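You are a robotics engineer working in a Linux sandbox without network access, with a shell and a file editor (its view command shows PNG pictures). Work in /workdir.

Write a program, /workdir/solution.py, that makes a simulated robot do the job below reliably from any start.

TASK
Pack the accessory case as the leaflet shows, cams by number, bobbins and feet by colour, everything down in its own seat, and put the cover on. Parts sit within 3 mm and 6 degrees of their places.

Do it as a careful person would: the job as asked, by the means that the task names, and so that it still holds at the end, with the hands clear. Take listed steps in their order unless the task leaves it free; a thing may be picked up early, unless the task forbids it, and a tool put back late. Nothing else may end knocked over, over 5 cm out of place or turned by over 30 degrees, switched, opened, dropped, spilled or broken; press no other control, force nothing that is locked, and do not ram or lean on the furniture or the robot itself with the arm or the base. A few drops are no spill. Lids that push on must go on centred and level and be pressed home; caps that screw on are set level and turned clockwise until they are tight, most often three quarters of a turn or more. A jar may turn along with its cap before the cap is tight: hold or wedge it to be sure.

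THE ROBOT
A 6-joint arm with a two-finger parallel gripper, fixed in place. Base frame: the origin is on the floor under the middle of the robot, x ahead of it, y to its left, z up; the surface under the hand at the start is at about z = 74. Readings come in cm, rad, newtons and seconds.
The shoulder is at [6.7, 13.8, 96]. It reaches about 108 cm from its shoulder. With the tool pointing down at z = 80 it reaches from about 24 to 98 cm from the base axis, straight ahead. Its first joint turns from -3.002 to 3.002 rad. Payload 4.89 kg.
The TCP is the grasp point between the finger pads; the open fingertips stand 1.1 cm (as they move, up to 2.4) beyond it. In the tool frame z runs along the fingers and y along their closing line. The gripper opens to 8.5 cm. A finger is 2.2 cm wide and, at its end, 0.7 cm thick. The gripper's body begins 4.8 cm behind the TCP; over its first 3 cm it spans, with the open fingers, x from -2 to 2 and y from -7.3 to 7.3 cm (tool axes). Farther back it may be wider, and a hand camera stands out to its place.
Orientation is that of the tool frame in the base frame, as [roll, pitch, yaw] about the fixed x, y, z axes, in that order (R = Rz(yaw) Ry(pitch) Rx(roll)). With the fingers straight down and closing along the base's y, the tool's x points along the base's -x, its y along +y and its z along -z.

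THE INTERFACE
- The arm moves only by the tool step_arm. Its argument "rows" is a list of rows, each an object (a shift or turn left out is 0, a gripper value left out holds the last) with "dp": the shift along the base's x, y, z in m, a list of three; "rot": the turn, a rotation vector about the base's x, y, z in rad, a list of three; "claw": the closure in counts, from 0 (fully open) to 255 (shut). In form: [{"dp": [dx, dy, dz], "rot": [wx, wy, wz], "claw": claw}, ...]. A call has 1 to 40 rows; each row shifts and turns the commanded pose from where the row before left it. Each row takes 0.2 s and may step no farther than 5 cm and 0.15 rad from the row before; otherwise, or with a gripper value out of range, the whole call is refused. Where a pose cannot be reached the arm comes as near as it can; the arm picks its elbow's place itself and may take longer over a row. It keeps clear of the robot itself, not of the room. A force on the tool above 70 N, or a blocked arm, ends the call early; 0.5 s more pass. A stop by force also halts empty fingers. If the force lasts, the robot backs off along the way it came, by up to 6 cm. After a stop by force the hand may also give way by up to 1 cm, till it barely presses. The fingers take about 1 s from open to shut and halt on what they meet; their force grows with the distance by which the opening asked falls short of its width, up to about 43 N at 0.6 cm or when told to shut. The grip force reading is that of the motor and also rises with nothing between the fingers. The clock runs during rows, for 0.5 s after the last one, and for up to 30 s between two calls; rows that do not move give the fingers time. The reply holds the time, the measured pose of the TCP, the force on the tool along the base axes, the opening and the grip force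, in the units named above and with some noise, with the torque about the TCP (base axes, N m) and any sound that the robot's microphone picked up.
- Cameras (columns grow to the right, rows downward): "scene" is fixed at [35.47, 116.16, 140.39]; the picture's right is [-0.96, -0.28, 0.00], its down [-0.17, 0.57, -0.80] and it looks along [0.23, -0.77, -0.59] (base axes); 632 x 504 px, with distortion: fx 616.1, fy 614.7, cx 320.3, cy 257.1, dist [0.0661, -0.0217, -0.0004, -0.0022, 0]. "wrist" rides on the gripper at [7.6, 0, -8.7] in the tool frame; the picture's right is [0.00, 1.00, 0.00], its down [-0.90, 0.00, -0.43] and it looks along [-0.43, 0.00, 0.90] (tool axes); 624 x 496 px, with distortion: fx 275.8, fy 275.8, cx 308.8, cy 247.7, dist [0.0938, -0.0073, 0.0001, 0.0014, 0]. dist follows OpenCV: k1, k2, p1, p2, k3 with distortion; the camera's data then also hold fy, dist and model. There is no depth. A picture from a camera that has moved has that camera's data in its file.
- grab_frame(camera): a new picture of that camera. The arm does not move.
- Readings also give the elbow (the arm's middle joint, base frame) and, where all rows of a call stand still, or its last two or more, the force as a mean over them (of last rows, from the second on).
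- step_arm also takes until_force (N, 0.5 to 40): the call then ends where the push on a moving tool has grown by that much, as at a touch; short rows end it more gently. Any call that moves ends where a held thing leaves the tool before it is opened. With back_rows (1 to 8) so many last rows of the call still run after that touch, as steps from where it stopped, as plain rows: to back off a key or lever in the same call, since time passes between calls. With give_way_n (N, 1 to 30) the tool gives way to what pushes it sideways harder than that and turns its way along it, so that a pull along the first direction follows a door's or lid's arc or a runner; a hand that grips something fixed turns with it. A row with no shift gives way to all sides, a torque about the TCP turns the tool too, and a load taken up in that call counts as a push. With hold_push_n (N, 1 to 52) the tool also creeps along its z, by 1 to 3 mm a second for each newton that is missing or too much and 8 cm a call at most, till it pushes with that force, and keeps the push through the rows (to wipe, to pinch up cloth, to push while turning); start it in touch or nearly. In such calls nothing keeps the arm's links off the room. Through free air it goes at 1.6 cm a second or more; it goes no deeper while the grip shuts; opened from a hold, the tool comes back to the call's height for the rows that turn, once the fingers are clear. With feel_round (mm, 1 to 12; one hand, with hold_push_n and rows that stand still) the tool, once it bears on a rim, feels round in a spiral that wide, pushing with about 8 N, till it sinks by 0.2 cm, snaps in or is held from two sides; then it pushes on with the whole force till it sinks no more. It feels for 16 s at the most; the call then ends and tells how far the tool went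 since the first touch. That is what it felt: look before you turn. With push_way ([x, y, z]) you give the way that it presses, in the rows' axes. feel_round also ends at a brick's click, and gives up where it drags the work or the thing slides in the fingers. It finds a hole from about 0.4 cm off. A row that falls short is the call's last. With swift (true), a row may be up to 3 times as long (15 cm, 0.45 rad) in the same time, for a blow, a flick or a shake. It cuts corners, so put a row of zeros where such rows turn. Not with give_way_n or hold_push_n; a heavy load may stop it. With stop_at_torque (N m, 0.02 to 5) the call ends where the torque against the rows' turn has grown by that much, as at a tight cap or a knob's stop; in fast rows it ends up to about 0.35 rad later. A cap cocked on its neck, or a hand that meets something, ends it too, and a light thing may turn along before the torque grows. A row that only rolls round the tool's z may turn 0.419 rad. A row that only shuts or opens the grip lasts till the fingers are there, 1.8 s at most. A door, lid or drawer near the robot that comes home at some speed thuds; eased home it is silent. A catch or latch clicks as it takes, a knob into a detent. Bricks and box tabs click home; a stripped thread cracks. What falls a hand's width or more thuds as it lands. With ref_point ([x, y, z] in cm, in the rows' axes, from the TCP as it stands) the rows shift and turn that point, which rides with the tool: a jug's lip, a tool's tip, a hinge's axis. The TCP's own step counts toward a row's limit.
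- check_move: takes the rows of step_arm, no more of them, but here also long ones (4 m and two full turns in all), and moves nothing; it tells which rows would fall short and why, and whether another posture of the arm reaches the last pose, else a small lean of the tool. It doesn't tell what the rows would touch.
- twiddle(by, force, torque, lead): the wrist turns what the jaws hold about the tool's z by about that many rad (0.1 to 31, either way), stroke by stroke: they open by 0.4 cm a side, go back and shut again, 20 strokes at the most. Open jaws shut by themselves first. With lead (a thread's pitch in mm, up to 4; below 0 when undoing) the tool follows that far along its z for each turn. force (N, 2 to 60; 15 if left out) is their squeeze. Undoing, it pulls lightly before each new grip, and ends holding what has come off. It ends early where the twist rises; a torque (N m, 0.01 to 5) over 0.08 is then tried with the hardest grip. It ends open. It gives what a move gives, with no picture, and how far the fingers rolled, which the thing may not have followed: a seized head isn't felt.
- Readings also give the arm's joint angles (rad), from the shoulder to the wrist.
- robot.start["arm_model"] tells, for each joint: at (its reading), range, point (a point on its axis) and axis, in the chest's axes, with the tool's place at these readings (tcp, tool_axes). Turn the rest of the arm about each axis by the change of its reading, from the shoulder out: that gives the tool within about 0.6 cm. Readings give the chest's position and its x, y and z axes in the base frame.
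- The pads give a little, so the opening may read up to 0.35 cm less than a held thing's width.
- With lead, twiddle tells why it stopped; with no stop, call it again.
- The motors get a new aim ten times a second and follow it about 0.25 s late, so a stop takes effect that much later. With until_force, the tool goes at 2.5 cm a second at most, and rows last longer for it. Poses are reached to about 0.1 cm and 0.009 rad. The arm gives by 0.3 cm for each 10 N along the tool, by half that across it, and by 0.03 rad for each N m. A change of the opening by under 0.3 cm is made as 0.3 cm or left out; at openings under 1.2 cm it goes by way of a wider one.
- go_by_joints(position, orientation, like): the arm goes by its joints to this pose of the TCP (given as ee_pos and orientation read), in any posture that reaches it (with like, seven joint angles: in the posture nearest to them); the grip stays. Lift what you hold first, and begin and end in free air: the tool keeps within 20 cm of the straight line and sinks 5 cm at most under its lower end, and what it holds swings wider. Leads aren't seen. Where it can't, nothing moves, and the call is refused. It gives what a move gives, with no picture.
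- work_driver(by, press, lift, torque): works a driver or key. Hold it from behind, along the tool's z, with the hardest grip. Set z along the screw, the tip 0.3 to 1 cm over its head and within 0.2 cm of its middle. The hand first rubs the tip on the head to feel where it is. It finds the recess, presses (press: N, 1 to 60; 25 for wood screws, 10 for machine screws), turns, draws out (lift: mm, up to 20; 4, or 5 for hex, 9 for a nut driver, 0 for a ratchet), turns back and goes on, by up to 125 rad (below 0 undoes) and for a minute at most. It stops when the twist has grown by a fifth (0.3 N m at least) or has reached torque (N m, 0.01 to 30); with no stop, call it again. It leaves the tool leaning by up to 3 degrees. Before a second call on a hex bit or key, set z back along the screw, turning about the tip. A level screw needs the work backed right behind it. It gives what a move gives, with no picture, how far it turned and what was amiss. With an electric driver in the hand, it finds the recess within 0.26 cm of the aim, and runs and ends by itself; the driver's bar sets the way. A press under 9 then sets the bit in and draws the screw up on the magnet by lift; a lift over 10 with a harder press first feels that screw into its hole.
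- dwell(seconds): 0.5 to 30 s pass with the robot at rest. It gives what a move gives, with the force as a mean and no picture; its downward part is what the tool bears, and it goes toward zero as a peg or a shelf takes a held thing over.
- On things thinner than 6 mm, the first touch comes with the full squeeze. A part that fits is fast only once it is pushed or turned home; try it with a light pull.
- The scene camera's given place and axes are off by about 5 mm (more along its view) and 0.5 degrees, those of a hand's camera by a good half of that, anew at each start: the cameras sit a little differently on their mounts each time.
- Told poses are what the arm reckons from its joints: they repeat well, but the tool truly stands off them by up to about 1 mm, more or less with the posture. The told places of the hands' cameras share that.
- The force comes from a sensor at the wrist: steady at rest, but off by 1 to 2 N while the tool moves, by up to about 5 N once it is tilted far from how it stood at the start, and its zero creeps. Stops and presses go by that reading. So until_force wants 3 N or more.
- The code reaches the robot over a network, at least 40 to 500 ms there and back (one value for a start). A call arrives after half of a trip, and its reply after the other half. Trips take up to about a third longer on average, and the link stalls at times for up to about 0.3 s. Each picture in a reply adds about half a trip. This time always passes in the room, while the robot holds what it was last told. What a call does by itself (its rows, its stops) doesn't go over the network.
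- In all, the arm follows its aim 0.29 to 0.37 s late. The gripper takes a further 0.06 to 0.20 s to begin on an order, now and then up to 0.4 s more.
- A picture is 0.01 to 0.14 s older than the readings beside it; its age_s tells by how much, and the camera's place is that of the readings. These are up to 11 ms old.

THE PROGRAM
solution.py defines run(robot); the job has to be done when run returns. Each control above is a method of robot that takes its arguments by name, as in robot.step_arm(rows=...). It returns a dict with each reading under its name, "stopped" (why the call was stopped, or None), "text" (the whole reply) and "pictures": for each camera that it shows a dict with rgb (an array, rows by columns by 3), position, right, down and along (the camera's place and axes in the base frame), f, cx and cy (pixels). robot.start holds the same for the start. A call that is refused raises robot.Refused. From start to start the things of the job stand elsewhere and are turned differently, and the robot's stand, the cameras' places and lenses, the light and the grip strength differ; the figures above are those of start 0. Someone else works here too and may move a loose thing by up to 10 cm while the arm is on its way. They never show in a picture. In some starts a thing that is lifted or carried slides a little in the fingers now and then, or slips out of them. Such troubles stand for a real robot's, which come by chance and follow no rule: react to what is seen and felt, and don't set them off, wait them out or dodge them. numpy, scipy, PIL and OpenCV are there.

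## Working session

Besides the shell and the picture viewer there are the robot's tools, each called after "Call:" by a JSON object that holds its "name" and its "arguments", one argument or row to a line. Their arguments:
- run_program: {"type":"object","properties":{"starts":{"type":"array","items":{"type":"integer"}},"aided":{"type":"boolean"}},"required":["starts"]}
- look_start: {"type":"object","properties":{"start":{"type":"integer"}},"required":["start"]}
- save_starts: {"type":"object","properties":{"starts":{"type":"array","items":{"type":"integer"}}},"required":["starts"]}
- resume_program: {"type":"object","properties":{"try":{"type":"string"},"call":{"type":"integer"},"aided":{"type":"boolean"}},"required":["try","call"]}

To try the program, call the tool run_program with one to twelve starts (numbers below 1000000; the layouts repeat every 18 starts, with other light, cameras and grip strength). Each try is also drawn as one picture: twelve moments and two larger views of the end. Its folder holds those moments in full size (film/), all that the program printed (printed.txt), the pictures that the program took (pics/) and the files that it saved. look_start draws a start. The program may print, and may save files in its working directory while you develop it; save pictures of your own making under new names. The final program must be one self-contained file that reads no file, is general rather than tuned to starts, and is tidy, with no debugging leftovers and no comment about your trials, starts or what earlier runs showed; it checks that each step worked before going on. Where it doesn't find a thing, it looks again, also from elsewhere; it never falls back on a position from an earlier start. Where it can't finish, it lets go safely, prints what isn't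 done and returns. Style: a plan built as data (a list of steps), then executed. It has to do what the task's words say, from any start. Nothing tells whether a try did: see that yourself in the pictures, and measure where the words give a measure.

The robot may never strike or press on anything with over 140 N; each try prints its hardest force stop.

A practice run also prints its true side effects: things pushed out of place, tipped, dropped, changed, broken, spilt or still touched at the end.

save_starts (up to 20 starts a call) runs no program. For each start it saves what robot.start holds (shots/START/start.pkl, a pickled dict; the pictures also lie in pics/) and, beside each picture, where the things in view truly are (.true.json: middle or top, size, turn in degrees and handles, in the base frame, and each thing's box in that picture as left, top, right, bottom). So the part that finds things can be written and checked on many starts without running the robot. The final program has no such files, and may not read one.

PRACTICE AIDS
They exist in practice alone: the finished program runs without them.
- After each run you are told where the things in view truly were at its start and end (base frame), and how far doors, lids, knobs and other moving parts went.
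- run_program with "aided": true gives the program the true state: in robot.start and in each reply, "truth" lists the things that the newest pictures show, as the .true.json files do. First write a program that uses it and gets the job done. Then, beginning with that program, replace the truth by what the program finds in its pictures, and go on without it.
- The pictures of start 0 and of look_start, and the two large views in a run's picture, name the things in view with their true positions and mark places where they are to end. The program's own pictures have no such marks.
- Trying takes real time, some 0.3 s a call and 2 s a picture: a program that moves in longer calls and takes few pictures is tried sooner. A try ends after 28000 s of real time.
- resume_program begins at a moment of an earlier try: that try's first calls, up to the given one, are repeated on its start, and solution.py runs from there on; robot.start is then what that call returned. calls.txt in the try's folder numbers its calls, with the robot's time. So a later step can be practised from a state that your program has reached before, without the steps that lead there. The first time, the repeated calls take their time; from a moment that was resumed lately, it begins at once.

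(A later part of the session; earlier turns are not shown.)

```bash
cd /workdir && cat src/p6_finder.py src/p4_arm.py
```

```text
# --------------------------------------------------------------------------------- finding things

def likeness(seen, paint, hue=0.17, light=0.4):
    """How well tones suit a paint that may lie in shade or be paled by glare (0 to 1)."""
    own = tones(PAINTS[paint])
    share = np.clip(seen[..., :2] @ own[:2] / (own[:2] @ own[:2] + 1e-3), 0.65, 1.1)
    brighter = (seen[..., 2] - own[2]) / 0.6
    gleam = light * (1.2 if paint == "brass" else 0.5)
    return np.exp(-0.5 * (norm(seen[..., :2] - share[..., None] * own[:2]) / hue) ** 2
                  - 0.5 * ((brighter - np.clip(brighter, -light, gleam)) / 0.3) ** 2)


@lru_cache(maxsize=None)
def resembles(one, other):
    return max(likeness(tones(PAINTS[a]), b, 0.22, 1.2) for a, b in ((one, other), (other, one))) > 0.15


def about_middle(kind, T, x):
    """The pose T, shifted by x[:3] and turned by x[3:6] about the thing's middle."""
    middle = carry(T, kind.shape.middle)
    return pose(middle + x[:3], turn(x[3:6])) @ shifted(T, -middle)


class Finder:
    """Finds the things in pictures of the hand camera."""

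    SURE, FAIR, LIKELY = 0.5, 0.42, 0.33
    SEEN, BLANK = 0.4, 0.025

    def __init__(self, world):
        self.world = world
        self.balance = np.ones(3)

    def set_balance(self, views):
        """Take the colour cast from the tray's plate."""
        bare = carry(self.world.pose("tray"), corners(np.arange(-10, 10, 0.5), (-2.0, 1.7, 5.8), (0,)))
        seen = np.vstack([view.sample(view.pixels(bare[view.sees(bare)])) for view in views])
        self.balance = np.array(PAINTS["plate"]) / np.median(seen, 0)

    def study(self, view):
        """Note the picture's tones under even light, and how unlike the floor around it each pixel is."""
        if view.tones is not None:
            return
        seen = tones(view.rgb * self.balance)
        size = seen.shape[1::-1]
        small = cv2.resize(seen, None, fx=0.25, fy=0.25, interpolation=cv2.INTER_AREA)
        mat = view.area(self.world.pose("board"), 15.0, 39.5, (0,))
        board = view.area(self.world.pose("board"), 15.6, 40.1, (-BOARD_HEIGHT, 0))
        floors = (("wood", ~mat), ("mat", board), ("plate", view.area(self.world.pose("tray"), 10.7, 6.7, (0,))))
        distance, light = np.full(seen.shape[:2], 9, np.float32), np.zeros(seen.shape[:2], np.float32)
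        for paint, mask in floors:
            own = tones(PAINTS[paint])
            floor, scale = np.zeros_like(small) + own, np.array([0.1, 0.1, 0.5])
            inside = cv2.resize(mask.astype(np.float32), small.shape[1::-1], interpolation=cv2.INTER_AREA)
            for _ in range(3):
                weight = (inside * np.exp(-0.5 * norm((small - floor) / scale) ** 2))[..., None].astype(np.float32)
                floor = ((cv2.GaussianBlur(weight * small, (0, 0), 4) + 1e-3 * own)
                         / (cv2.GaussianBlur(weight, (0, 0), 4)[..., None] + 1e-3))
                scale = np.array([0.06, 0.06, 0.2])
            floor = cv2.resize(floor, size)
            off = seen - floor
            here = np.hypot(norm(off[..., :2]) / 0.11, off[..., 2] / np.where(off[..., 2] < 0, 0.42, 0.25))
            distance[mask] = np.minimum(distance, here)[mask]
            light[mask] = np.clip(floor[..., 2] - own[2], -0.45, 0.2)[mask]
        view.tones = seen - light[..., None] * Z.astype(np.float32)
        view.unusual = distance ** 4 / (distance ** 4 + 1)
        rim = board & ~mat
        view.unusual[rim] *= 1 - 0.7 * likeness(view.tones[rim], "wood", 0.2, 1.2)

    def open_pixels(self, view, name, paint=None):
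        """1 where the picture shows neither the hand nor another known thing; with a paint, none that resembles it."""
        key = (name, paint, self.world.changes)
        if key not in view.masks:
            view.masks = {old: mask for old, mask in view.masks.items() if old[::2] == key[::2]}
            view.masks[key] = self.mask(view, name, paint)
        return view.masks[key]

    def mask(self, view, name, paint):
        mask = np.ones(view.rgb.shape[:2], np.uint8)
        for value, solid in enumerate(TRAY_BASE.solids):
            view.shade(mask, carry(self.world.pose("tray"), solid.points), value)
        for solid in hand_shape(view.gap, False).solids:
            view.shade(mask, carry(view.tool, solid.points), 0)
        for other, (shape, T) in self.world.things.items():
            if other in FURNITURE or other == "cover":
                view.shade(mask, carry(T, shape.skin), 0)
            elif other not in (name, "board"):
                for solid in shape.solids:
                    if solid.paint not in ("plate", "case") and (paint is None or resembles(solid.paint, paint)):
                        view.shade(mask, carry(T, solid.points), 0)
        return cv2.erode(mask, np.ones((7, 7)))

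    def evidence(self, kind, view):
        """For each of the kind's paints: up to 1 where a pixel shows it, down to -1 where it shows an unlike floor."""
        self.study(view)
        maps = []
        for paint in kind.shape.paints:
            like = likeness(view.tones, paint, 0.22, 0.8)
            maps.append(self.open_pixels(view, kind.name, paint)
                        * (view.unusual * (1.2 * like - 0.2) - (1 - view.unusual) * (1 - 0.85 * like ** 2)))
        return np.stack(maps, -1).astype(np.float32)

    def spots(self, kind, evidence):
        """Places where the kind's colours show, the strongest first; a colour that the floor has counts little."""
        found, board = [], self.world.pose("board")
        for view, maps in evidence.items():
            size = 0.45 * kind.shape.radius * view.focal[0] / (view.camera[2, 3] - board[2, 3])
            shown = np.atleast_3d(cv2.GaussianBlur(np.maximum(maps, 0), (0, 0), size))
            against = np.atleast_3d(cv2.blur(np.maximum(-maps, 0), (int(8 * size),) * 2))
            weights = list(kind.shape.paints.values()) * (against + 0.1) ** 2
            strength = np.exp(np.average(np.log(shown + 0.005), -1, weights))
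            peaks = (strength == ndimage.maximum_filter(strength, 15)) & (strength > 0.025)
            for v, u in np.argwhere(peaks):
                ray = view.ray((u, v))
                reach = (board[2, 3] + 0.7 * kind.shape.middle[2] - view.camera[2, 3]) / min(ray[2], -0.01)
                spot = view.camera[:3, 3] + reach * ray
                x, y, _ = carry(inv(board), spot)
                if reach < 55 and -50 < x < 32 and abs(y) < 60:
                    found.append((strength[v, u], spot))
        return [spot for _, spot in sorted(found, key=lambda item: -item[0])]

    def witnesses(self, kind, views, point):
        """The pictures that show a place best."""
        around = point + 0.6 * kind.shape.radius * np.array([X, -X, Y, -Y, 0 * Z, 0.5 * Z])
        others = self.world.others(kind.name, "board", "tray")
        worth = [view.sees(around, others).mean() ** 3 * 30 / norm(point - view.camera[:3, 3]) for view in views]
        return [views[k] for k in np.argsort(worth)[::-1][:3] if worth[k] > 0.3 * max(worth) > 0.02]

    def attitudes(self, kind, anyhow):
        """Poses with the middle over the origin: at rest on the floor or, with anyhow, turned every way."""
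        if anyhow:
            k = np.arange(60)
            height = 1 - (k + 0.5) / 30
            downs = np.c_[np.sqrt(1 - height ** 2) * np.cos(2.4 * k), np.sqrt(1 - height ** 2) * np.sin(2.4 * k), height]
            if kind.round:
                downs = [(0, np.sin(a), -np.cos(a)) for a in np.arange(0, 3.0 if kind.flip is None else 1.6, 0.26)]
        for rest in kind.rests(downs if anyhow else kind.downs):
            count = 1 if kind.round and abs(rest[2, 2]) > 0.99 else 16 if anyhow else 24
            for yaw in np.arange(count) * 2 * np.pi / count:
                yield pose(R=turn(Z * yaw)) @ rest

    def levels(self, kind, point, radius):
        """The heights at which the kind can rest about a point."""
        levels = self.world.floors(point, radius)
        return levels + [self.world.pose("board")[2, 3] + kind.stand] * (kind.stand > 0)

    def guesses(self, kind, evidence, views, spot, anyhow):
        """The poses near a spot whose outlines cover the kind's colours best."""
        shape, half = kind.shape, 22
        cell = shape.radius / (half - 2)
        steps = np.arange(-19, 20) * 1.5 * cell
        levels = self.levels(kind, spot, 3)
        places = corners(spot[0] + steps, spot[1] + steps, min(levels) + np.arange(0, 3.7, 0.3) if anyhow else levels)
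        frames = []
        for view in views:
            along = unit(spot - view.camera[:3, 3])
            right = unit(np.cross(view.camera[:3, 1], along))
            back = inv(pose(view.camera[:3, 3], np.c_[right, np.cross(along, right), along]))
            depth = norm(spot - view.camera[:3, 3])
            across = np.arange(-3 * half, 3 * half + 1) * cell
            uv = view.pixels(carry(inv(back), np.stack(np.broadcast_arrays(across, across[:, None], depth), -1)))
            patch = view.sample(uv, evidence[view]) * view.inside(uv)[..., None]
            frames.append((patch.astype(np.float32), back, depth / cell))

        def flat(points, back, focal):
            points = carry(back, points)
            return points[:, :2] / points[:, 2:] * focal

        found, lookups, colours = [], {}, list(shape.paints)
        for attitude in self.attitudes(kind, anyhow):
            height = round(carry(attitude, shape.middle)[2], 1)
            T, total = shifted(attitude, spot - Z * height), 0
            for k, (patch, back, focal) in enumerate(frames):
                look = np.zeros((2 * half + 1, 2 * half + 1, len(colours)), np.float32)
                for solid in sorted(shape.solids, key=lambda solid: -carry(back @ T, solid.middle)[2]):
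                    fill(look, flat(solid.points, back @ T, focal) + half,
                         [float(paint == solid.paint) for paint in colours])
                if (k, height) not in lookups:
                    at = np.clip(flat(places + Z * height, back, focal).round() + 2 * half, 0, 4 * half).astype(int)
                    lookups[k, height] = at[:, 1] * (4 * half + 1) + at[:, 0]
                total = total + cv2.matchTemplate(patch, look, cv2.TM_CCORR).ravel()[lookups[k, height]]
            found.append((total.max(), shifted(attitude, places[total.argmax()])))
        best = []
        for worth, T in sorted(found, key=lambda item: -item[0]):
            if worth <= 0 or len(best) == (8 if anyhow else 5):
                break
            if all(kind.difference(T, other)[1] > 0.45 for other in best):
                best.append(T)
        return best

    def fit(self, kind, views, T, spread, reaches):
        sightings = [Sighting(view, kind.shape, lambda x, view=view: (view.camera, about_middle(kind, T, x)),
                              self.world.screens(kind.name)) for view in views]
        x, share, count = fit_edges(sightings, spread, reaches)
        return about_middle(kind, T, x), share * min(1, count / (25 * len(views)))

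    def outline(self, kind, view, T):
        """A picture of the thing at this pose that holds the numbers of its paints, from 1."""
        self.study(view)
        label = np.zeros(view.rgb.shape[:2], np.uint8)
        for solid in sorted(kind.shape.solids, key=lambda solid: -norm(carry(T, solid.middle) - view.camera[:3, 3])):
            view.shade(label, carry(T, solid.points), list(kind.shape.paints).index(solid.paint) + 1)
        return label

    def contrast(self, kind, views, T):
        """How much more unlike the floor the pictures are inside the thing's outline than just outside it."""
        marks = []
        for view in views:
            label, free = self.outline(kind, view, T), self.open_pixels(view, kind.name)
            inside = np.minimum(label, 1)
            around = (cv2.dilate(inside, np.ones((13, 13))) - cv2.dilate(inside, np.ones((5, 5)))) > 0
            if (inside * free).sum() > 10 and around.any():
                floor = np.median(view.tones[around], 0)
                telling = np.array([0] + [1.1 - likeness(floor, paint, 0.22, 0.8) for paint in kind.shape.paints])
                marks.append(np.average(view.unusual, weights=telling[label] * free)
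                             - (view.unusual * free)[around].mean())
        return max(0.0, np.mean(marks)) if marks else 0.0

    def colour(self, kind, views, T):
        """How well the colours inside the thing's outline suit its paints (0 to 1)."""
        marks = []
        for view in views:
            label = self.outline(kind, view, T)
            for solid in hand_shape(view.gap, False).solids:
                view.shade(label, carry(view.tool, solid.points), 0)
            mark = count = 0
            for k, paint in enumerate(kind.shape.paints):
                seen = view.tones[cv2.erode((label == k + 1).astype(np.uint8), np.ones((3, 3))) > 0]
                if len(seen) > 8:
                    lit = seen[np.argsort(seen[:, 2])[len(seen) * 4 // 10:len(seen) * 9 // 10]].mean(0)
                    mark, count = mark + len(seen) ** 0.5 * likeness(lit, paint), count + len(seen) ** 0.5
            if count:
                marks.append(mark / count)
        return (max(marks) + np.mean(marks)) / 2 if marks else 0.0

    def read_numeral(self, kind, views, T):
        """The pose turned so that the number is where the pictures show it, or on the back of a blank face."""
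        x, y, z = kind.numeral
        readings = []
        for face in (T, T @ half_turn(X, kind.shape.middle)):
            rings = np.array([carry(face, circle(0, 0, z, np.hypot(x, y) + 0.1 * k, 72)) for k in range(-2, 3)])
            inks, least = [np.zeros(72)], self.BLANK + 0.005 * face[2, 2]
            for view in views:
                if unit(view.camera[:3, 3] - face[:3, 3]) @ face[:3, 2] > 0.3:
                    seen = view.sees(rings.reshape(-1, 3), self.world.screens(kind.name)).reshape(5, 72)
                    light = np.log(view.sample(view.pixels(rings))[..., 1] + 12)
                    ink = abs(light - ndimage.median_filter(light, (1, 23), mode="wrap")) - 0.05
                    inks.append(ndimage.gaussian_filter1d((seen * ink.clip(0, 0.5)).mean(0), 3, mode="wrap"))
                    least *= not seen.all()
            if np.max(inks) > self.BLANK:
                face = face @ pose(R=turn(Z * ((np.sum(inks, 0).argmax() + 0.5) * np.pi / 36 - np.arctan2(y, x))))
            readings.append((max(least, np.max(inks)), face))
        return max(readings, key=lambda reading: reading[0])[1]

    def window_suits(self, kind, views, T):
        """False where the pictures show a foot's sole with a window that it should not have, or without its own."""
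        marks = []
        for view in views:
            eye = carry(inv(T), view.camera[:3, 3])
            points = corners((-0.33, 0.33), (-1.28, -0.78, -0.25), (0.26 if eye[2] > 0 else -0.01,))
            if abs(unit(eye)[2]) > 0.35 and (view.sees(carry(T, points)) & ~kind.shape.hides(points, eye, -0.01)).all():
                seen = view.sample(view.pixels(carry(T, points)), view.tones).reshape(2, 3, 3)
                marks.append(norm(seen[:, 1] - (seen[:, 0] + seen[:, 2]) / 2).mean())
        return not marks or (np.mean(marks) > 0.07) == kind.window

    def agreement(self, kind, views, T, share):
        """How well a pose agrees with the pictures (0 to 1), given the share of its edges that they show."""
        on_tray = self.world.over_tray(carry(T, kind.shape.middle), 0.5)
        colour = self.colour(kind, views, T)
        score = (share * colour * (share if on_tray else self.contrast(kind, views, T))) ** 0.5 * share ** 0.25
        return score * (1 if kind.window is None or self.window_suits(kind, views, T) else 0.5)

    def track(self, kind, views, T, reaches=(6, 4, 3, 2, 1.5), yaw=0.15):
        """Fit a pose that is nearly right, at the same height. Returns it and the share of its edges that show."""
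        return self.fit(kind, views, T, [0.3, 0.3, FIXED, FIXED, FIXED, yaw], reaches)

    def gauge(self, kind, views, T):
        """As track, but the height and the tilt are measured too."""
        return self.fit(kind, views, T, [0.3, 0.3, 0.3, 0.2, 0.2, 0.15], (4, 3, 3, 2, 1.5))

    def shows_through(self, kind, views, T):
        """The share of the tray's edges behind a thing at this pose that the pictures show all the same."""
        tray, marks = self.world.pose("tray"), []
        for view in views:
            points, uv, normals = view.edges(TRAY, tray, self.world.others(kind.name, "board", "tray"))
            behind = kind.shape.hides(carry(inv(T) @ tray, points), carry(inv(T), view.camera[:3, 3]), -0.12)
            miss, clear = view.nearest_edges(uv[behind], normals[behind], 1.5)
            marks += list(clear * np.exp(-(miss / 1.3) ** 2))
        return np.mean(marks) if marks else 0.4

    def verify(self, kind, views, T):
        """The pose of a part that should be at T on the tray, measured anew; None if the pictures do not show it."""
        level, share = self.track(kind, views, T, (3, 2, 1.5))
        if len(views) > 1:
            tilted, better = self.gauge(kind, views, T)
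            if better > share + 0.06:
                level, share = tilted, better - 0.06
        return level if share - 0.4 * self.shows_through(kind, views, level) > 0.25 else None

    def refine(self, kind, views, T, anyhow=False):
        """Fit a rough pose to the pictures. Returns it and its agreement."""
        tilt = 0.3 if anyhow else FIXED
        T, share = self.fit(kind, views, T, [0.5, 0.5, 0.4 if len(views) > 1 else FIXED, tilt, tilt, 0.3], (5, 4, 3, 2))
        if kind.numeral:
            T = self.read_numeral(kind, views, T)
        bottom = carry(T, kind.shape.vertices)[:, 2].min()
        levels = self.levels(kind, carry(T, kind.shape.middle), 1)
        level = min(levels, key=lambda level: abs(level - bottom))
        resting = abs(level - bottom) < 0.3 and not anyhow
        T = shifted(T, Z * (level - bottom) * resting)
        T, share = self.fit(kind, views, T, [0.3, 0.3, FIXED if resting else 0.2, tilt, tilt, 0.2], (3, 2, 1.5))
        sunk = carry(T, kind.shape.vertices)[:, 2].min() < min(levels) - 0.35
        return T, self.agreement(kind, views, T, share) * (1 if resting else 0.6 if sunk else 0.9)

    def findings(self, kind, views, near, anyhow):
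        """The likeliest places, or those near a point, each with the best pose there and its agreement."""
        evidence = {view: self.evidence(kind, view) for view in views}
        spots, tried = self.spots(kind, evidence), []
        if near is not None:
            spots = [spot for spot in spots if norm((spot - near)[:2]) < 4] + [near]
        for spot in spots:
            if len(tried) < (4 if anyhow else 10) and all(norm(spot - other) > kind.shape.radius for other in tried):
                tried.append(spot)
                witnesses = self.witnesses(kind, views, spot)
                guesses = self.guesses(kind, evidence, witnesses, spot, anyhow) if witnesses else []
                if guesses:
                    yield max((self.refine(kind, witnesses, T, anyhow) for T in guesses), key=lambda found: found[1])

    def search(self, kind, views, near=None, anyhow=False):
        """The kind's likeliest pose in the pictures, and how well it agrees with them."""
        best = (None, 0.0)
        for number, found in enumerate(self.findings(kind, views, near, anyhow)):
            best = max(best, found, key=lambda found: found[1])
            if best[1] > self.SURE and number > 0:
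                break
        return best

    def leads(self, kind, views):
        """The places that are worth a closer look, the best first; the one with the strongest colours always is."""
        found = [(max(score, 0.21 * (number == 0)), carry(T, kind.shape.middle))
                 for number, (T, score) in enumerate(self.findings(kind, views, None, False))]
        return [point for score, point in sorted(found, key=lambda item: -item[0])[:3] if score > 0.2]

    def is_bare(self, views, points):
        """Whether the picture that shows some points of the floor best shows nothing but floor there."""
        views = [view for view in views if view.sees(points, self.world.others("board")).all()]
        if not views:
            return False
        view = min(views, key=lambda view: norm(points[0] - view.camera[:3, 3]))
        self.study(view)
        return (view.sample(view.pixels(points), view.unusual) > 0.5).sum() < 2


# ---------------------------------------------------------------------------------------- the arm

class Trouble(Exception):
    """A step did not go as it should."""


class Arm:
    """The arm's kinematics and its moves. aim is the commanded pose, tool the one that was read."""

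    def __init__(self, robot):
        self.robot = robot
        self.reading = robot.start
        model = robot.start["arm_model"]
        self.moving = [k for k, axis in enumerate(model["axis"]) if norm(np.array(axis)) > 0.5]
        self.zero, self.limits, points, axes = (np.array(model[key], float)[self.moving]
                                                for key in ("at", "range", "point", "axis"))
        chest = pose(robot.start["chest position"], np.array(robot.start["chest axes"]).T)
        self.points, self.axes = carry(chest, points), unit(axes @ chest[:3, :3].T)
        self.tool_at_zero = chest @ pose(model["tcp"], turn(rotvec(np.array(model["tool_axes"]).T)))
        self.offset = np.zeros(3)
        self.aim = self.tool

    @property
    def tool(self):
        return pose(self.reading["ee_pos"] + self.offset, Rotation.from_euler("xyz", self.reading["orientation"]).as_matrix())

    def correct(self, tool):
        """Take over the place of the tool at rest from the hand camera's data, which are finer than the readings."""
        change = (tool - self.tool)[:3, 3]
        self.offset, self.aim = self.offset + change, shifted(self.aim, change)

    @property
    def gap(self):
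        return self.reading["finger_gap"]

    @property
    def joints(self):
        return np.array(self.reading["joint angles"], float)[self.moving]

    def forward(self, joints):
        """The tool's pose, and a point and the axis of each joint."""
        T, points, axes = np.eye(4), [], []
        for point, axis, angle in zip(self.points, self.axes, joints - self.zero):
            points.append(T[:3, :3] @ point + T[:3, 3])
            axes.append(T[:3, :3] @ axis)
            R = turn(axis * angle)
            T = T @ pose(point - R @ point, R)
        return T @ self.tool_at_zero, np.array(points), np.array(axes)

    def solve(self, goal, near=None):
        """The joint angles for a pose, in the posture near those given; None if they are out of range."""
        joints = np.array(self.zero if near is None else near)
        if near is None:
            bearings = [np.arctan2(*(T[:2, 3] - self.points[0, :2])[::-1]) for T in (goal, self.tool_at_zero)]
            joints[0] += wrap(bearings[0] - bearings[1])
            turned_by = rotvec(self.forward(joints)[0][:3, :3].T @ goal[:3, :3])[2]
            joints[-1] += turned_by * np.sign(self.axes[-1] @ self.tool_at_zero[:3, 2])
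        for _ in range(20):
            T, points, axes = self.forward(joints)
            miss = np.r_[(goal[:3, 3] - T[:3, 3]) / 30, cv2.Rodrigues(goal[:3, :3] @ T[:3, :3].T)[0][:, 0]]
            if norm(miss) < 1e-3:
                if near is None:
                    joints[-1] = wrap(joints[-1])
                margin = np.minimum(joints - self.limits[:, 0], self.limits[:, 1] - joints)
                bent = joints[2] > 0.2 and abs(np.sin(joints[4])) > 0.3
                return joints if bent and margin.min() > 0.04 else None
            J = np.vstack([np.cross(axes, T[:3, 3] - points).T / 30, axes.T])
            step = np.linalg.solve(J.T @ J + 1e-4 * np.eye(len(joints)), J.T @ miss)
            joints = joints + step / max(1, abs(step).max() / 0.4)
        return None

    def call(self, rows, **guards):
        try:
            self.reading = self.robot.step_arm(rows=rows, **guards)
        except self.robot.Refused as refusal:
            self.aim = self.tool
            raise Trouble(f"a move was refused: {refusal}")
        return self.reading["stopped"]

    def follow(self, poses, **guards):
        """Go through the poses, one a row. Returns why the arm stopped early, or None."""
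        for first in range(0, len(poses), 40):
            rows = []
            for T in poses[first:first + 40]:
                rows.append({"dp": ((T[:3, 3] - self.aim[:3, 3]) / 100).tolist(),
                             "rot": rotvec(T[:3, :3] @ self.aim[:3, :3].T).tolist()})
                self.aim = T
            stopped = self.call(rows, **guards)
            if stopped:
                self.aim = self.tool
                return stopped
        return None

    def off_aim(self):
        return max(norm(self.tool[:3, 3] - self.aim[:3, 3]), 14 * norm(rotvec(inv(self.tool) @ self.aim)))

    def go(self, poses):
        """Go through the poses and come to rest at the last one."""
        goal = poses[-1]
        for _ in range(2):
            stopped = self.follow(poses + [goal])
            if not stopped and self.off_aim() > 0.22:
                stopped = self.follow([goal])
            if stopped:
                raise Trouble(stopped)
            missed = self.off_aim()
            if missed <= 0.22:
                return
            self.aim = self.tool
            if missed > 3:
                break
            poses = line(self.aim, goal, 1.5)
        if missed > 0.5:
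            raise Trouble("the arm fell short")

    def move(self, goal, stride=1.5):
        self.go(line(self.aim, goal, stride))

    def feel(self, goal, force, fastest=0.5):
        """Go straight toward the goal, slowing as it nears. Returns whether something stopped the tool."""
        start, poses = self.aim, []
        way = left = max(norm(goal[:3, 3] - start[:3, 3]), 4 * norm(rotvec(inv(start) @ goal)), 0.01)
        while left > 0:
            left = max(0, left - min(max(0.3 * left, 0.12), fastest))
            poses.append(between(goal, start, left / way))
        return self.follow(poses, until_force=force) is not None

    def settle(self, goal, within=0.04, tries=4):
        """Go to the goal, and nudge the tool till the readings put it over that place."""
        self.move(goal, 0.6)
        for _ in range(tries):
            miss = (goal[:3, 3] - self.tool[:3, 3]) * (1, 1, 0)
            if abs(miss).max() < within:
                break
            there = shifted(self.aim, 0.7 * miss)
            self.go([shifted(there, Z * 0.4), there])

    def fingers(self, gap):
        self.call([{"claw": int(round(255 * np.clip(1 - gap / OPEN_GAP, 0, 1)))}])
```

```bash
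cd /workdir && W=170 ./sec 023_start5 '# pack brass' '# pack white' | head -120; cat dev.py tail_log.py
```

```text
# pack brass foot t1252 [582]
    plan brass foot onto tray open 2.30 w 0.9 grip [0.   0.   1.58] lean 0/0 skew 0 [582 0.0s]
    track brass foot 0.81 moved [ 0.13 -0.01] -1.6 [585 0.0s]
    fingers asked -0.10 gap 0.92 force 26 F [-0.1 -0.4  0.5] [588 0.0s]
    track brass foot 0.61 moved [0.   0.02] 0.0 [589 0.0s]
    fingers asked -0.10 gap 0.00 force 21 F [-0.2  0.   0. ] [592 0.0s]
    DROPPED brass foot at [58.28 56.78 85.  ] [592]
brass foot: the held thing left the tool
    search brass foot 0.33 [57.66 58.03 75.65] yaw -172.7 tilt 135  [599 1.0s]
    search brass foot 0.37 [57.54 58.08 76.73] yaw -167.6 tilt 24 anyhow [599 3.7s]
    inspect brass foot [57.53 61.11 76.23] False TRUE [57.9, 56.5, 76.4] y4 t0 [599 4.8s]
    search brass foot 0.74 [57.86 56.43 76.43] yaw 4.6 tilt 0  [607 1.0s]
    inspect brass foot [57.87 56.43 76.43] [57.86 56.43 76.43] yaw 4.6 tilt 0 TRUE [57.9, 56.5, 76.4] y4 t0 [607 1.1s]
    plan brass foot onto tray open 2.20 w 0.8 grip [0.   0.   2.23] lean 0/0 skew 0 [607 0.1s]
    track brass foot 0.21 moved [ 0.02 -0.  ] 1.3 [610 0.0s]
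brass foot: it is not where it was
    search brass foot 0.72 [58.63 53.52 76.43] yaw 3.4 tilt 0  [616 1.5s]
    inspect brass foot [57.86 56.43 76.43] [58.63 53.52 76.43] yaw 3.4 tilt 0 TRUE [58.7, 53.6, 76.4] y4 t0 [616 1.7s]
    plan brass foot onto board ROUGH open 3.10 w 1.7 grip [ 0.   -0.    1.78] lean 0/0 skew 0 [616 0.3s]
    fingers asked 0.60 gap 1.08 force 19 F [-0.6 -0.7  4.7] [622 0.0s]
    feel stop 0.46 short, F [ 0.  -0.1  0.9] M [ 0.01 -0.04  0.02] [625 0.0s]
    search brass foot 0.71 [76.92 18.02 76.43] yaw -2.2 tilt 0  [633 1.0s]
    inspect brass foot [76.86 17.98 76.43] [76.92 18.02 76.43] yaw -2.2 tilt 0 TRUE [77.0, 18.1, 76.4] y-2 t0 [633 1.2s]
    plan brass foot onto board ROUGH open 3.13 w 1.7 grip [0.   0.   1.78] lean 0/0 skew 0 [633 0.3s]
    fingers asked 0.60 gap 1.08 force 20 F [ 0.2 -0.2  2.9] [639 0.0s]
    feel stop 0.53 short, F [-0.1 -0.2  0.6] M [ 0.02 -0.05  0.03] [642 0.0s]
    search brass foot 0.72 [76.86 11.89 76.43] yaw -13.6 tilt 0  [650 1.1s]
    inspect brass foot [76.86 11.98 76.43] [76.86 11.89 76.43] yaw -13.6 tilt 0 TRUE [76.9, 11.9, 76.4] y-13 t0 [650 1.2s]
    plan brass foot onto board ROUGH open 3.15 w 1.7 grip [-0.   -0.    1.77] lean 0/0 skew 0 [650 0.3s]
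    fingers asked 0.60 gap 1.05 force 19 F [ 0.3 -0.3  0.5] [656 0.0s]
    feel stop 0.51 short, F [0.2 0.2 1. ] M [-0.02  0.    0.03] [659 0.0s]
    search brass foot 0.71 [76.85 17.96 76.43] yaw -18.4 tilt 0  [667 1.0s]
    inspect brass foot [76.86 17.98 76.43] [76.85 17.96 76.43] yaw -18.4 tilt 0 TRUE [76.9, 18.0, 76.4] y-17 t0 [667 1.2s]
    plan brass foot onto board ROUGH open 3.10 w 1.7 grip [0.   0.   1.78] lean 0/0 skew 0 [667 0.3s]
    fingers asked 0.60 gap 1.05 force 19 F [ 0.2 -0.3  2.8] [675 0.0s]
    feel stop 0.52 short, F [-0.1 -0.2  0.6] M [ 0.04 -0.05  0.02] [678 0.0s]
    search brass foot 0.71 [76.74 11.97 76.43] yaw -29.1 tilt 0  [686 1.0s]
    inspect brass foot [76.86 11.98 76.43] [76.74 11.97 76.43] yaw -29.1 tilt 0 TRUE [76.8, 12.0, 76.4] y-29 t0 [686 1.2s]
    plan brass foot onto board ROUGH open 3.16 w 1.8 grip [0.   0.   1.77] lean 0/0 skew 0 [686 0.3s]
    fingers asked 0.60 gap 1.05 force 19 F [0.3 0.3 2.7] [692 0.0s]
    feel stop 0.53 short, F [0.  0.2 0.6] M [-0.03 -0.02  0.02] [695 0.0s]
    search brass foot 0.70 [76.74 18.03 76.43] yaw -31.8 tilt 0  [703 1.0s]
    inspect brass foot [76.86 17.98 76.43] [76.74 18.03 76.43] yaw -31.8 tilt 0 TRUE [76.8, 18.1, 76.4] y-32 t0 [703 1.2s]
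    plan brass foot onto board ROUGH open 3.14 w 1.7 grip [ 0.   -0.    1.78] lean 0/0 skew 0 [703 0.3s]
    fingers asked 0.60 gap 1.05 force 19 F [-0.4  0.3  3.2] [711 0.0s]
    feel stop 0.53 short, F [ 1.1 -0.3  0.7] M [0.05 0.11 0.03] [714 0.0s]
    search brass foot 0.70 [76.78 12.05 76.43] yaw -43.0 tilt 0  [722 1.0s]
    inspect brass foot [76.86 11.98 76.43] [76.78 12.05 76.43] yaw -43.0 tilt 0 TRUE [76.8, 12.1, 76.4] y-44 t0 [722 1.2s]
    plan brass foot onto board ROUGH open 3.13 w 1.7 grip [-0.   -0.    1.78] lean 0/0 skew 0 [722 0.3s]
    fingers asked 0.60 gap 1.05 force 19 F [ 0.5 -0.4  3.1] [730 0.0s]
    feel stop 0.51 short, F [ 0.7 -0.2  1.3] M [0.03 0.06 0.01] [733 0.0s]
    search brass foot 0.71 [76.7  18.08 76.43] yaw -46.5 tilt 0  [741 1.0s]
    inspect brass foot [76.86 17.98 76.43] [76.7  18.08 76.43] yaw -46.5 tilt 0 TRUE [76.8, 18.1, 76.4] y-46 t0 [741 1.2s]
    plan brass foot onto board ROUGH open 3.15 w 1.7 grip [0.   0.   1.78] lean 0/0 skew 0 [741 0.3s]
    fingers asked 0.60 gap 1.08 force 19 F [-0.3  0.   3.2] [747 0.0s]
    feel stop 0.52 short, F [0.7 0.2 0.8] M [-0.03  0.07  0.02] [750 0.0s]
    search brass foot 0.72 [76.85 11.95 76.43] yaw -58.0 tilt 0  [758 0.9s]
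    inspect brass foot [76.86 11.98 76.43] [76.85 11.95 76.43] yaw -58.0 tilt 0 TRUE [76.9, 12.0, 76.4] y-58 t0 [758 1.1s]
    took brass foot 453 s
Could not pack the brass foot: it would not go to its seat
# pack white foot t1704 [758]
# pack brass foot t2429 [1080]
    plan brass foot onto board ROUGH open 3.14 w 1.7 grip [0.   0.   1.78] lean 0/0 skew 0 [1080 0.3s]
    fingers asked 0.60 gap 1.05 force 20 F [ 1.1 -0.6  0.7] [1086 0.0s]
    feel stop 0.47 short, F [ 1.2 -1.1  0.5] M [0.14 0.16 0.  ] [1089 0.0s]
    search brass foot 0.72 [76.83 16.11 76.43] yaw -60.3 tilt 0  [1097 1.0s]
    inspect brass foot [76.86 15.98 76.43] [76.83 16.11 76.43] yaw -60.3 tilt 0 TRUE [76.9, 16.2, 76.4] y-61 t0 [1097 1.1s]
    plan brass foot onto board ROUGH open 3.17 w 1.8 grip [ 0.   -0.    1.77] lean 0/0 skew 0 [1097 0.3s]
    fingers asked 0.60 gap 1.05 force 19 F [ 1.1 -0.7  0.5] [1103 0.0s]
    feel stop 0.56 short, F [ 1.  -0.3  0.3] M [ 0.04  0.15 -0.01] [1106 0.0s]
    search brass foot 0.71 [76.76 10.01 76.43] yaw -73.3 tilt 0  [1114 0.9s]
    inspect brass foot [76.86  9.98 76.43] [76.76 10.01 76.43] yaw -73.3 tilt 0 TRUE [76.9, 10.1, 76.4] y-73 t0 [1114 1.1s]
    plan brass foot onto board ROUGH open 3.14 w 1.7 grip [ 0.   -0.    1.78] lean 0/0 skew 0 [1114 0.3s]
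    fingers asked 0.60 gap 1.05 force 18 F [ 2.2 -1.7  2.9] [1120 0.0s]
    feel stop 0.49 short, F [ 1.1 -0.2  0.8] M [ 0.04  0.17 -0.01] [1123 0.0s]
    search brass foot 0.70 [76.74 14.2  76.43] yaw -75.6 tilt 0  [1131 0.9s]
    inspect brass foot [76.86 13.98 76.43] [76.74 14.2  76.43] yaw -75.6 tilt 0 TRUE [76.8, 14.2, 76.4] y-75 t0 [1131 1.1s]
    plan brass foot onto board ROUGH open 3.19 w 1.8 grip [ 0.   -0.    1.77] lean 0/0 skew 0 [1131 0.3s]
    fingers asked 0.60 gap 1.08 force 19 F [ 1.5 -0.7  2.9] [1139 0.0s]
    feel stop 0.53 short, F [ 1.8 -0.7  0.4] M [0.07 0.24 0.  ] [1142 0.0s]
    search brass foot 0.71 [76.86 10.1  76.43] yaw -76.4 tilt 0  [1150 1.0s]
    inspect brass foot [76.86  9.98 76.43] [76.86 10.1  76.43] yaw -76.4 tilt 0 TRUE [76.9, 10.1, 76.4] y-76 t0 [1150 1.2s]
    plan brass foot onto board ROUGH open 3.15 w 1.7 grip [ 0.   -0.    1.77] lean 0/0 skew 0 [1150 0.3s]
    fingers asked 0.60 gap 1.08 force 18 F [ 1.3 -0.5  2.9] [1158 0.0s]
    feel stop 0.50 short, F [ 1.2 -0.5  1.2] M [ 0.06  0.17 -0.02] [1161 0.0s]
    search brass foot 0.70 [76.83 14.04 76.43] yaw -73.4 tilt 0  [1169 1.0s]
    inspect brass foot [76.86 13.98 76.43] [76.83 14.04 76.43] yaw -73.4 tilt 0 TRUE [76.9, 14.1, 76.4] y-74 t0 [1169 1.2s]
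    plan brass foot onto board ROUGH open 3.14 w 1.7 grip [ 0.   -0.    1.78] lean 0/0 skew 0 [1169 0.3s]
    fingers asked 0.60 gap 1.05 force 19 F [ 1.  -0.6  3.4] [1175 0.0s]
    feel stop 0.49 short, F [ 1.9 -0.1  0.9] M [ 0.01  0.25 -0.01] [1178 0.0s]
    search brass foot 0.71 [76.9   9.95 76.43] yaw -76.1 tilt 0  [1186 1.0s]
    inspect brass foot [76.86  9.98 76.43] [76.9   9.95 76.43] yaw -76.1 tilt 0 TRUE [77.0, 10.0, 76.4] y-76 t0 [1186 1.2s]
    plan brass foot onto board ROUGH open 3.16 w 1.8 grip [ 0.   -0.    1.77] lean 0/0 skew 0 [1186 0.3s]
    fingers asked 0.60 gap 1.05 force 19 F [ 0.3 -0.3  3.3] [1194 0.0s]
    feel stop 0.51 short, F [ 1.2 -0.2  0.9] M [ 0.02  0.15 -0.02] [1197 0.0s]
    search brass foot 0.71 [76.77 14.02 76.43] yaw -74.1 tilt 0  [1205 1.0s]
    inspect brass foot [76.86 13.98 76.43] [76.77 14.02 76.43] yaw -74.1 tilt 0 TRUE [76.9, 14.1, 76.4] y-73 t0 [1205 1.2s]
    plan brass foot onto board ROUGH open 3.16 w 1.8 grip [-0.   -0.    1.77] lean 0/0 skew 0 [1205 0.3s]
    fingers asked 0.60 gap 1.05 force 20 F [ 1.1 -0.1  3. ] [1211 0.0s]
    feel stop 0.48 short, F [ 0.9 -0.1  1.3] M [ 0.    0.11 -0.02] [1214 0.0s]
    search brass foot 0.69 [76.72 10.19 76.43] yaw -75.9 tilt 0  [1222 1.0s]
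    inspect brass foot [76.86  9.98 76.43] [76.72 10.19 76.43] yaw -75.9 tilt 0 TRUE [76.8, 10.2, 76.4] y-76 t0 [1222 1.2s]
    plan brass foot onto board ROUGH open 3.16 w 1.8 grip [ 0.   -0.    1.77] lean 0/0 skew 0 [1222 0.3s]
    fingers asked 0.60 gap 1.08 force 18 F [ 1.2 -0.4  3. ] [1230 0.0s]
    feel stop 0.53 short, F [ 0.9 -0.5  1.1] M [ 0.06  0.12 -0.02] [1233 0.0s]
    search brass foot 0.71 [76.87 14.04 76.43] yaw -74.2 tilt 0  [1241 1.0s]
    inspect brass foot [76.86 13.98 76.43] [76.87 14.04 76.43] yaw -74.2 tilt 0 TRUE [77.0, 14.1, 76.4] y-74 t0 [1241 1.2s]
    plan brass foot onto board ROUGH open 3.16 w 1.8 grip [0.   0.   1.77] lean 0/0 skew 0 [1241 0.3s]
    fingers asked 0.60 gap 1.05 force 20 F [ 0.8 -0.1  3.1] [1247 0.0s]
    feel stop 0.51 short, F [ 1.3 -0.5  1.3] M [ 0.07  0.18 -0.02] [1250 0.0s]
    search brass foot 0.72 [76.63 10.22 76.43] yaw -76.6 tilt 0  [1258 1.0s]
    inspect brass foot [76.86  9.98 76.43] [76.63 10.22 76.43] yaw -76.6 tilt 0 TRUE [76.7, 10.3, 76.4] y-76 t0 [1258 1.1s]
    took brass foot 473 s
    track cam 1 0.80 moved [-0.02  0.01] -0.2 [1266 0.0s]
    gauge cam 1 0.81 off [-0.02 -0.03  0.02] [0.01 1.12 0.05] [1266 0.1s]
    track cam 2 0.76 moved [-0.02 -0.03] -1.2 [1266 0.0s]
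    gauge cam 2 0.77 off [ 0.03 -0.03 -0.02] [-1.51 -0.63 -1.16] [1266 0.1s]
    track cam 3 0.73 moved [0.02 0.03] 0.0 [1266 0.0s]
    gauge cam 3 0.73 off [-0.03  0.02 -0.01] [-0.3  -0.72 -0.  ] [1266 0.1s]
    track cam 4 0.73 moved [-0.06 -0.03] -0.3 [1266 0.0s]
import sys,time,pickle,glob
sys.path.insert(0,'/workdir')
for _f in sorted(glob.glob('/workdir/src/p*.py')): exec(compile(open(_f).read(),_f,'exec'))
import lib,truth
np.set_printoptions(precision=2,suppress=True,linewidth=170)
def told(c): 
    U,_,Vt=np.linalg.svd(np.c_[c['right'],c['down'],c['along']]); return pose(c['position'],U@Vt)
def grid_of(s):
    g=np.array([t['centre'] for t in truth.things(s%18) if t['name'] in('stitch cam','wound bobbin')]); return (g.min(0)+g.max(0))/2
def show(v,items=(),at=None,size=None,f=3,col=(255,0,255),gain=None):
    im=np.clip(v.rgb*(gain or 150/np.percentile(v.rgb,90)),0,255).astype(np.uint8); im=cv2.resize(im,None,fx=f,fy=f,interpolation=cv2.INTER_CUBIC)
    for shape,T in items:
        _,uv,n=v.edges(shape,T)
        for p in uv: cv2.circle(im,tuple(np.round((p+.5)*f-.5).astype(int)),1 if f>2 else 0,col,-1)
    if size:
        c=(v.pixels(np.array(at))+.5)*f; im=cv2.getRectSubPix(im,(size,size),tuple(map(float,c)))
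    return np.ascontiguousarray(im[::-1,::-1])
def logged(path):
    told_mount,log,t0,t1=pickle.load(open(path,'rb'))
    vs=[]
    for e in log:
        v=View(e[0]); v.attach(v.camera@inv(told_mount),e[1],told_mount); v.tag=e[3] if len(e)>3 else None; v.read=e[2]; vs.append(v)
    return told_mount,vs,t0,t1
def fit_dims(build,P,views,T,free_pose,D=None,fit_cam=False,reaches=(3,2,2,1.5,1.5,1.5),arm=0.0,fixed=()):
    """dims P (dict), pose twist, camera correction, per-view shift"""
    keys=[k for k in P if k not in fixed]; nk=len(keys); nv=len(views)
    x=np.r_[[P[k] for k in keys],np.zeros(12+3*nv)]; x0=x.copy()
    sp=np.r_[np.full(nk,.3),np.where(free_pose,1.,1e-6),np.r_[[.4]*3,[.01]*3] if fit_cam else np.full(6,1e-6),np.full(3*nv,max(arm,1e-6))]
    cams=[v.camera.copy() for v in views]
    def rel(x,i): return inv(pose(x[nk+12+3*i:nk+15+3*i])@cams[i]@twist(x[nk+6:nk+12]))@T@twist(x[nk:nk+6])
    def allpts(shape,eye):
        h=shape.hides; shape.hides=lambda p,e,g:np.zeros(len(p),bool); r=shape.edges(eye); shape.hides=h; return r
    for reach in reaches:
        mk=lambda x:build({**P,**dict(zip(keys,x[:nk]))})
        S=mk(x); Ss=[mk(x+1e-4*np.eye(len(x))[j]) for j in range(nk)]
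        J=[];M=[];W=[]
        for i,v in enumerate(views):
            H=rel(x,i); eye=inv(H)[:3,3]; p,t=allpts(S,eye)
            ok=~S.hides(p,eye,-.012)&v.sees(carry(v.camera@H,p))
            uv=v.lens(carry(H,p[ok])); al=v.lens(carry(H,p[ok]+.05*t[ok]))-uv; n=unit(al)[:,::-1]*(1,-1)
            m,c=v.nearest_edges(uv,n,reach); Ji=np.zeros((len(uv),len(x)))
            for j in range(len(x)):
                if j<nk:
                    q=allpts(Ss[j],eye)[0]
                    if len(q)!=len(p): continue
                    u2=v.lens(carry(H,q[ok]))
                else: u2=v.lens(carry(rel(x+1e-4*np.eye(len(x))[j],i),p[ok]))
                Ji[:,j]=((u2-uv)*n).sum(1)/1e-4
            J.append(Ji);M.append(m);W.append(c)
        J=np.vstack(J);M=np.concatenate(M);W=np.concatenate(W);d=np.zeros(len(x))
        for _ in range(6):
            w=W/(1+((M-J@d)/(.4*reach))**2)**2
            d=np.linalg.solve(J.T*w@J+np.diag(sp**-2),J.T*w@M-(x-x0)/sp**2)
        x=x+d; r=M-J@d
    print('n',len(r),'med',np.median(abs(r)).round(3),'share',(W*np.exp(-(r/1.3)**2)).mean().round(3))
    return {**P,**{k:round(float(a),3) for k,a in zip(keys,x[:nk])}},T@twist(x[nk:nk+6]),x[nk+6:nk+12],x[nk+12:].reshape(-1,3)

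def calibrated(path,s):
    M,vs,t0,t1=logged(path); g=grid_of(s)
    T=pose(g+(0,23.5,.6),turn(-Z*np.pi/2))
    x,sh,n=fit_edges([Sighting(v,TRAY,lambda x,v=v:(v.camera@twist(x[6:]),T@twist(x))) for v in vs[6:11]],[1,1,.5,1e-6,1e-6,.1,.4,.4,.4,.01,.01,.01],[8,6,4,3,2,2,1.5])
    T=T@twist(x)
    for v in vs: v.attach(v.tool,v.gap,M@twist(x[6:]))
    return T,vs,t0+t1
GRID={'cam 1':(6.5,0),'cam 2':(0,7),'cam 3':(0,-7),'cam 4':(-6.5,0),'cam 5':(6.5,7),'black bobbin':(-6.5,-7),'pink bobbin':(-6.5,7),'teal bobbin':(6.5,-7),'orange bobbin':(0,0)}
NAMES={'zigzag foot':'grey foot','roller foot':'brass foot','glide foot':'white foot','race brush':'brush','waxed thread reel':'reel','oiler':'oiler','needle tube':'needle tube','accessory case cover':'cover'}
def true_places(s):
    g=grid_of(s); out={k:dict(centre=g+(*v,0),yaw=-90,tilt=0) for k,v in GRID.items()}
    for t in truth.things(s%18):
        if t['name'] in NAMES: out[NAMES[t['name']]]=t
    return out
def staged(path,s):
    T,vs,tr=calibrated(path,s); g=grid_of(s); off=T[:3,3]-g-(0,23.5,.6)
    w=World(None); w.put('tray',TRAY,T); B=T@pose((0,5.5,-1.6),turn(Z*np.pi/2)); w.put('board',BOARD,B)
    for name,(shape,at) in FURNITURE.items(): w.put(name,shape,B@pose((*at,-1.2)))
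    w.put('cover',KINDS['cover'].shape,T@pose((-26.5,7,-1.6)))
    f=Finder(w); f.set_balance(vs[6:11])
    return f,w,vs,off

import json,os
def shape_of(n): return STAND if 'stand' in n else TRAY if n=='tray' else BOARD if n=='board' else FURNITURE[n][0] if n in FURNITURE else KINDS[n].shape
class Run:
    """pictures and world states of a logged run"""
    def __init__(s,name):
        s.dir=[d for d in sorted(glob.glob('/workdir/runs/*')) if os.path.basename(d).startswith(name)][0]
        s.log={e['n']:e for e in pickle.load(open(s.dir+'/log.pkl','rb'))}
        files=sorted(glob.glob(s.dir+'/pics/*_wrist.png'),key=lambda f:int(os.path.basename(f).split('_')[0]))
        s.files=dict(zip(s.log,files[len(files)-len(s.log):]))
    def view(s,n):
        e=s.log[n]; j=json.load(open(s.files[n][:-3]+'json')); j=j.get('camera',j) if isinstance(j.get('camera'),dict) else j
        j['rgb']=cv2.imread(s.files[n])[:,:,::-1]
        v=View(j); v.attach(e['tool'],e['gap'],e['mount']); return v
    def at(s,n):
        e=s.log[n]; w=World(None)
        for k,T in e['things'].items(): w.put(k,shape_of(k),T)
        f=Finder(w); f.balance=e['balance']
        return s.view(n),w,f,e
def tile(ims,cols=None):
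    cols=cols or len(ims); h=max(i.shape[0] for i in ims); w=max(i.shape[1] for i in ims)
    out=np.zeros((h*-(-len(ims)//cols),w*cols,3),np.uint8)
    for k,i in enumerate(ims): out[k//cols*h:k//cols*h+i.shape[0],k%cols*w:k%cols*w+i.shape[1]]=i if i.ndim==3 else i[...,None]
    return out


# DEV
import pickle, time, traceback
np.set_printoptions(precision=2, suppress=True, linewidth=200)
LOG, CALLS = [], []
_print, OUT = print, []
def print(*a):
    OUT.append(' '.join(map(str, a)))
    if OUT[-1][:1] not in ' #': _print(OUT[-1][-900:])
class Spy:
    def __init__(s, robot):
        s.r = robot; s.start = robot.start; s.Refused = robot.Refused; s.n = 0; s.pics = 0; s.t = 0; s.truth = []
    def __getattr__(s, name):
        f = getattr(s.r, name)
        def g(**kw):
            r = f(**kw); s.n += 1
            if name == 'grab_frame': s.pics += 1; s.truth = r.get('truth') or []; return r
            s.t = r['time']
            m = ' '.join(map(str, ('      call', s.n, len(kw.get('rows', ())), {k: v for k, v in kw.items() if k != 'rows'}, 't%.0f' % r['time'], np.array(r['ee_pos']), 'F', np.array(r['contact_force']), 'M', np.array(r['wrist_torque']), 'gap', r['finger_gap'], r['gripper_force'], r['stopped'], r.get('sound', ''))))
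            CALLS.append(m)
            if r.get('stopped') and 'until_force' not in kw or r.get('sound'): print(m)
            return r
        return g
def trace(cls, name, show):
    f = getattr(cls, name)
    def g(self, *a, **k):
        t = time.process_time(); r = f(self, *a, **k); m = show(self, a, r)
        if m: print('   ', name, m, '[%d %.1fs]' % (SPY.n, time.process_time() - t))
        return r
    setattr(cls, name, g)
def before(cls, name, show):
    f = getattr(cls, name)
    def g(self, *a, **k):
        print(show(self, a)); return f(self, *a, **k)
    setattr(cls, name, g)
def ps(k, T): return '%s yaw %.1f tilt %.0f' % (carry(T, k.shape.middle), np.degrees(heading(T)), np.degrees(np.arccos(np.clip(T[2, 2], -1, 1))))
_look = Scout.look
def look(self):
    v = _look(self)
    LOG.append(dict(n=SPY.n, tool=v.tool, gap=v.gap, mount=self.mount, load=None if self.load is None else self.load[1], things={k: T for k, (_, T) in self.world.things.items()}, balance=self.finder.balance, doubts=dict(self.doubts), truth=SPY.truth))
    return v
Scout.look = look
for _n in ('pack', 'check_parts', 'close'): before(Packer, _n, lambda s, a, _n=_n: '# %s %s t%.0f [%d]' % (_n, ' '.join(a), SPY.t, SPY.n))
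trace(Finder, 'search', lambda s, a, r: '%s %.2f %s %s' % (a[0].name, r[1], '' if r[0] is None else ps(a[0], r[0]), 'anyhow' if len(a) > 3 else ''))
trace(Finder, 'track', lambda s, a, r: '%s %.2f moved %s %.1f' % (a[0].name, r[1], (r[0] - a[2])[:2, 3], np.degrees(rotvec(inv(a[2]) @ r[0])[2])))
trace(Finder, 'gauge', lambda s, a, r: '%s %.2f off %s %s' % (a[0].name, r[1], (inv(s.world.pose('tray')) @ r[0] - a[0].seat)[:3, 3], np.degrees(rotvec(inv(s.world.pose('tray')) @ r[0]))))
trace(Scout, 'confirm', lambda s, a, r: (len(a[1]) == 1 or not r) and a[0].name in s.world.things and s.world.over_tray(s.world.pose(a[0].name)[:3, 3], 0) and '%s %s' % (a[0].name, r))
trace(Finder, 'shows_through', lambda s, a, r: '%.2f' % r)
TRUE = {'grey foot': 'zigzag foot', 'brass foot': 'roller foot', 'white foot': 'glide foot', 'brush': 'race brush', 'reel': 'waxed thread reel', 'oiler': 'oiler', 'needle tube': 'needle tube', 'cover': 'accessory case cover'}
def truly(name, near):
    label = TRUE.get(name, 'stitch cam' if 'cam' in name else 'wound bobbin')
    found = sorted([t for e in LOG[-2:] for t in e['truth'] if t['name'] == label], key=lambda t: norm(np.array(t['centre']) - near))
    return '' if not found else ' TRUE %s y%.0f t%.0f' % (found[0]['centre'], found[0]['yaw'], found[0]['tilt'])
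trace(Scout, 'inspect', lambda s, a, r: '%s %s %s%s%s' % (a[0].name, a[1], r and ps(a[0], s.world.pose(a[0].name)), ' VAGUE' * (a[0].name in s.vague), truly(a[0].name, s.world.pose(a[0].name)[:3, 3] if r else a[1])))
def _checked(s, a, r):
    return ' | '.join(n[:3] + n[-1] + truly(n, s.world.pose('tray')[:3, 3] + s.world.pose('tray')[:3, :3] @ KINDS[n].seat[:3, 3])[5:] for n in PARTS)
trace(Packer, 'check_parts', _checked)
trace(Scout, 'find_cover', lambda s, a, r: '%s' % (r and ps(KINDS['cover'], s.world.pose('cover'))))
for _n in ('plan', 'plan_cover'): trace(Planner, _n, lambda s, a, r: '%s onto %s%s open %.2f w %.1f grip %s lean %.0f/%.0f skew %.0f' % (getattr(a[0], 'name', 'cover'), r.onto, ' ROUGH' * r.grip.rough, r.opening, r.grip.width, carry(r.hold, r.grip.point), *[np.degrees(angle_between((P @ inv(r.hold))[:3, 2], -Z)) for P in (s.world.pose(getattr(a[0], 'name', 'cover')), s.world.pose(r.onto) @ r.goal)], np.degrees(norm(rotvec(r.approach @ r.hold)))))
trace(Arm, 'feel', lambda s, a, r: r and 'stop %.2f short, F %s M %s' % ((s.tool - a[0])[2, 3], np.array(s.reading['contact_force']), np.array(s.reading['wrist_torque'])))
trace(Packer, 'lower', lambda s, a, r: 'short %.2f miss %s F %s' % (r, (s.arm.tool - a[1])[:2, 3], np.array(s.arm.reading['contact_force'])))
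trace(Arm, 'fingers', lambda s, a, r: s.reading['gripper_force'] > 5 and 'asked %.2f gap %.2f force %.0f F %s' % (a[0], s.gap, s.reading['gripper_force'], np.array(s.reading['contact_force'])))
_fit, FITS = fit_edges, []
def fit_edges(sightings, spread, reaches, x=None):
    r = _fit(sightings, spread, reaches, x); FITS.append(r); del FITS[:-17]
    if len(spread) == 12: print('    calibration', r[0], '%.2f' % r[1])
    return r
def _held(s, a, r):
    if a[0].name == 'cover':
        x, share, n = max(FITS[-12:], key=lambda fit: fit[1] - 0.05 * norm(fit[0])); return '%.2f n%d %s' % (share, n, x.round(3))
    d, f = [max(F, key=lambda fit: fit[1] - 0.05 * norm(fit[0])) for F in (FITS[1:5], FITS[5:])]
    return '%s still %.2f n%d drop %.2f (%.2f) free %.2f %s' % ('SLID' if r else '', FITS[0][1], FITS[0][2], d[1], d[0][2], f[1], f[0][[2, 4]].round(3))
trace(Packer, 'follow_load', _held)
_big = fit_big
def fit_big(shape, T, views, others, **k):
    r = _big(shape, T, views, others, **k)
    if shape is TRAY or not k.get('near') or r[2] > 80 and r[1] < .4:
        print('    big', 'tray' if shape is TRAY else 'board' if shape is BOARD else 'cover', '%.2f n%d moved %s %.2f [%d]' % (r[1], r[2], (r[0] - T)[:3, 3], np.degrees(rotvec(inv(T) @ r[0])[2]), SPY.n))
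    return r
def spied(robot, job):
    global SPY
    SPY = Spy(robot)
    try: job(SPY)
    except Exception: print(traceback.format_exc())
    finally:
        pickle.dump(LOG, open('log.pkl', 'wb')); print('calls', SPY.n, 'pics', SPY.pics, 'cpu %.0f' % time.process_time())
        open('trace.txt', 'w').write('\n'.join(OUT) + '\n'); open('steps.txt', 'w').write('\n'.join(CALLS) + '\n')
```

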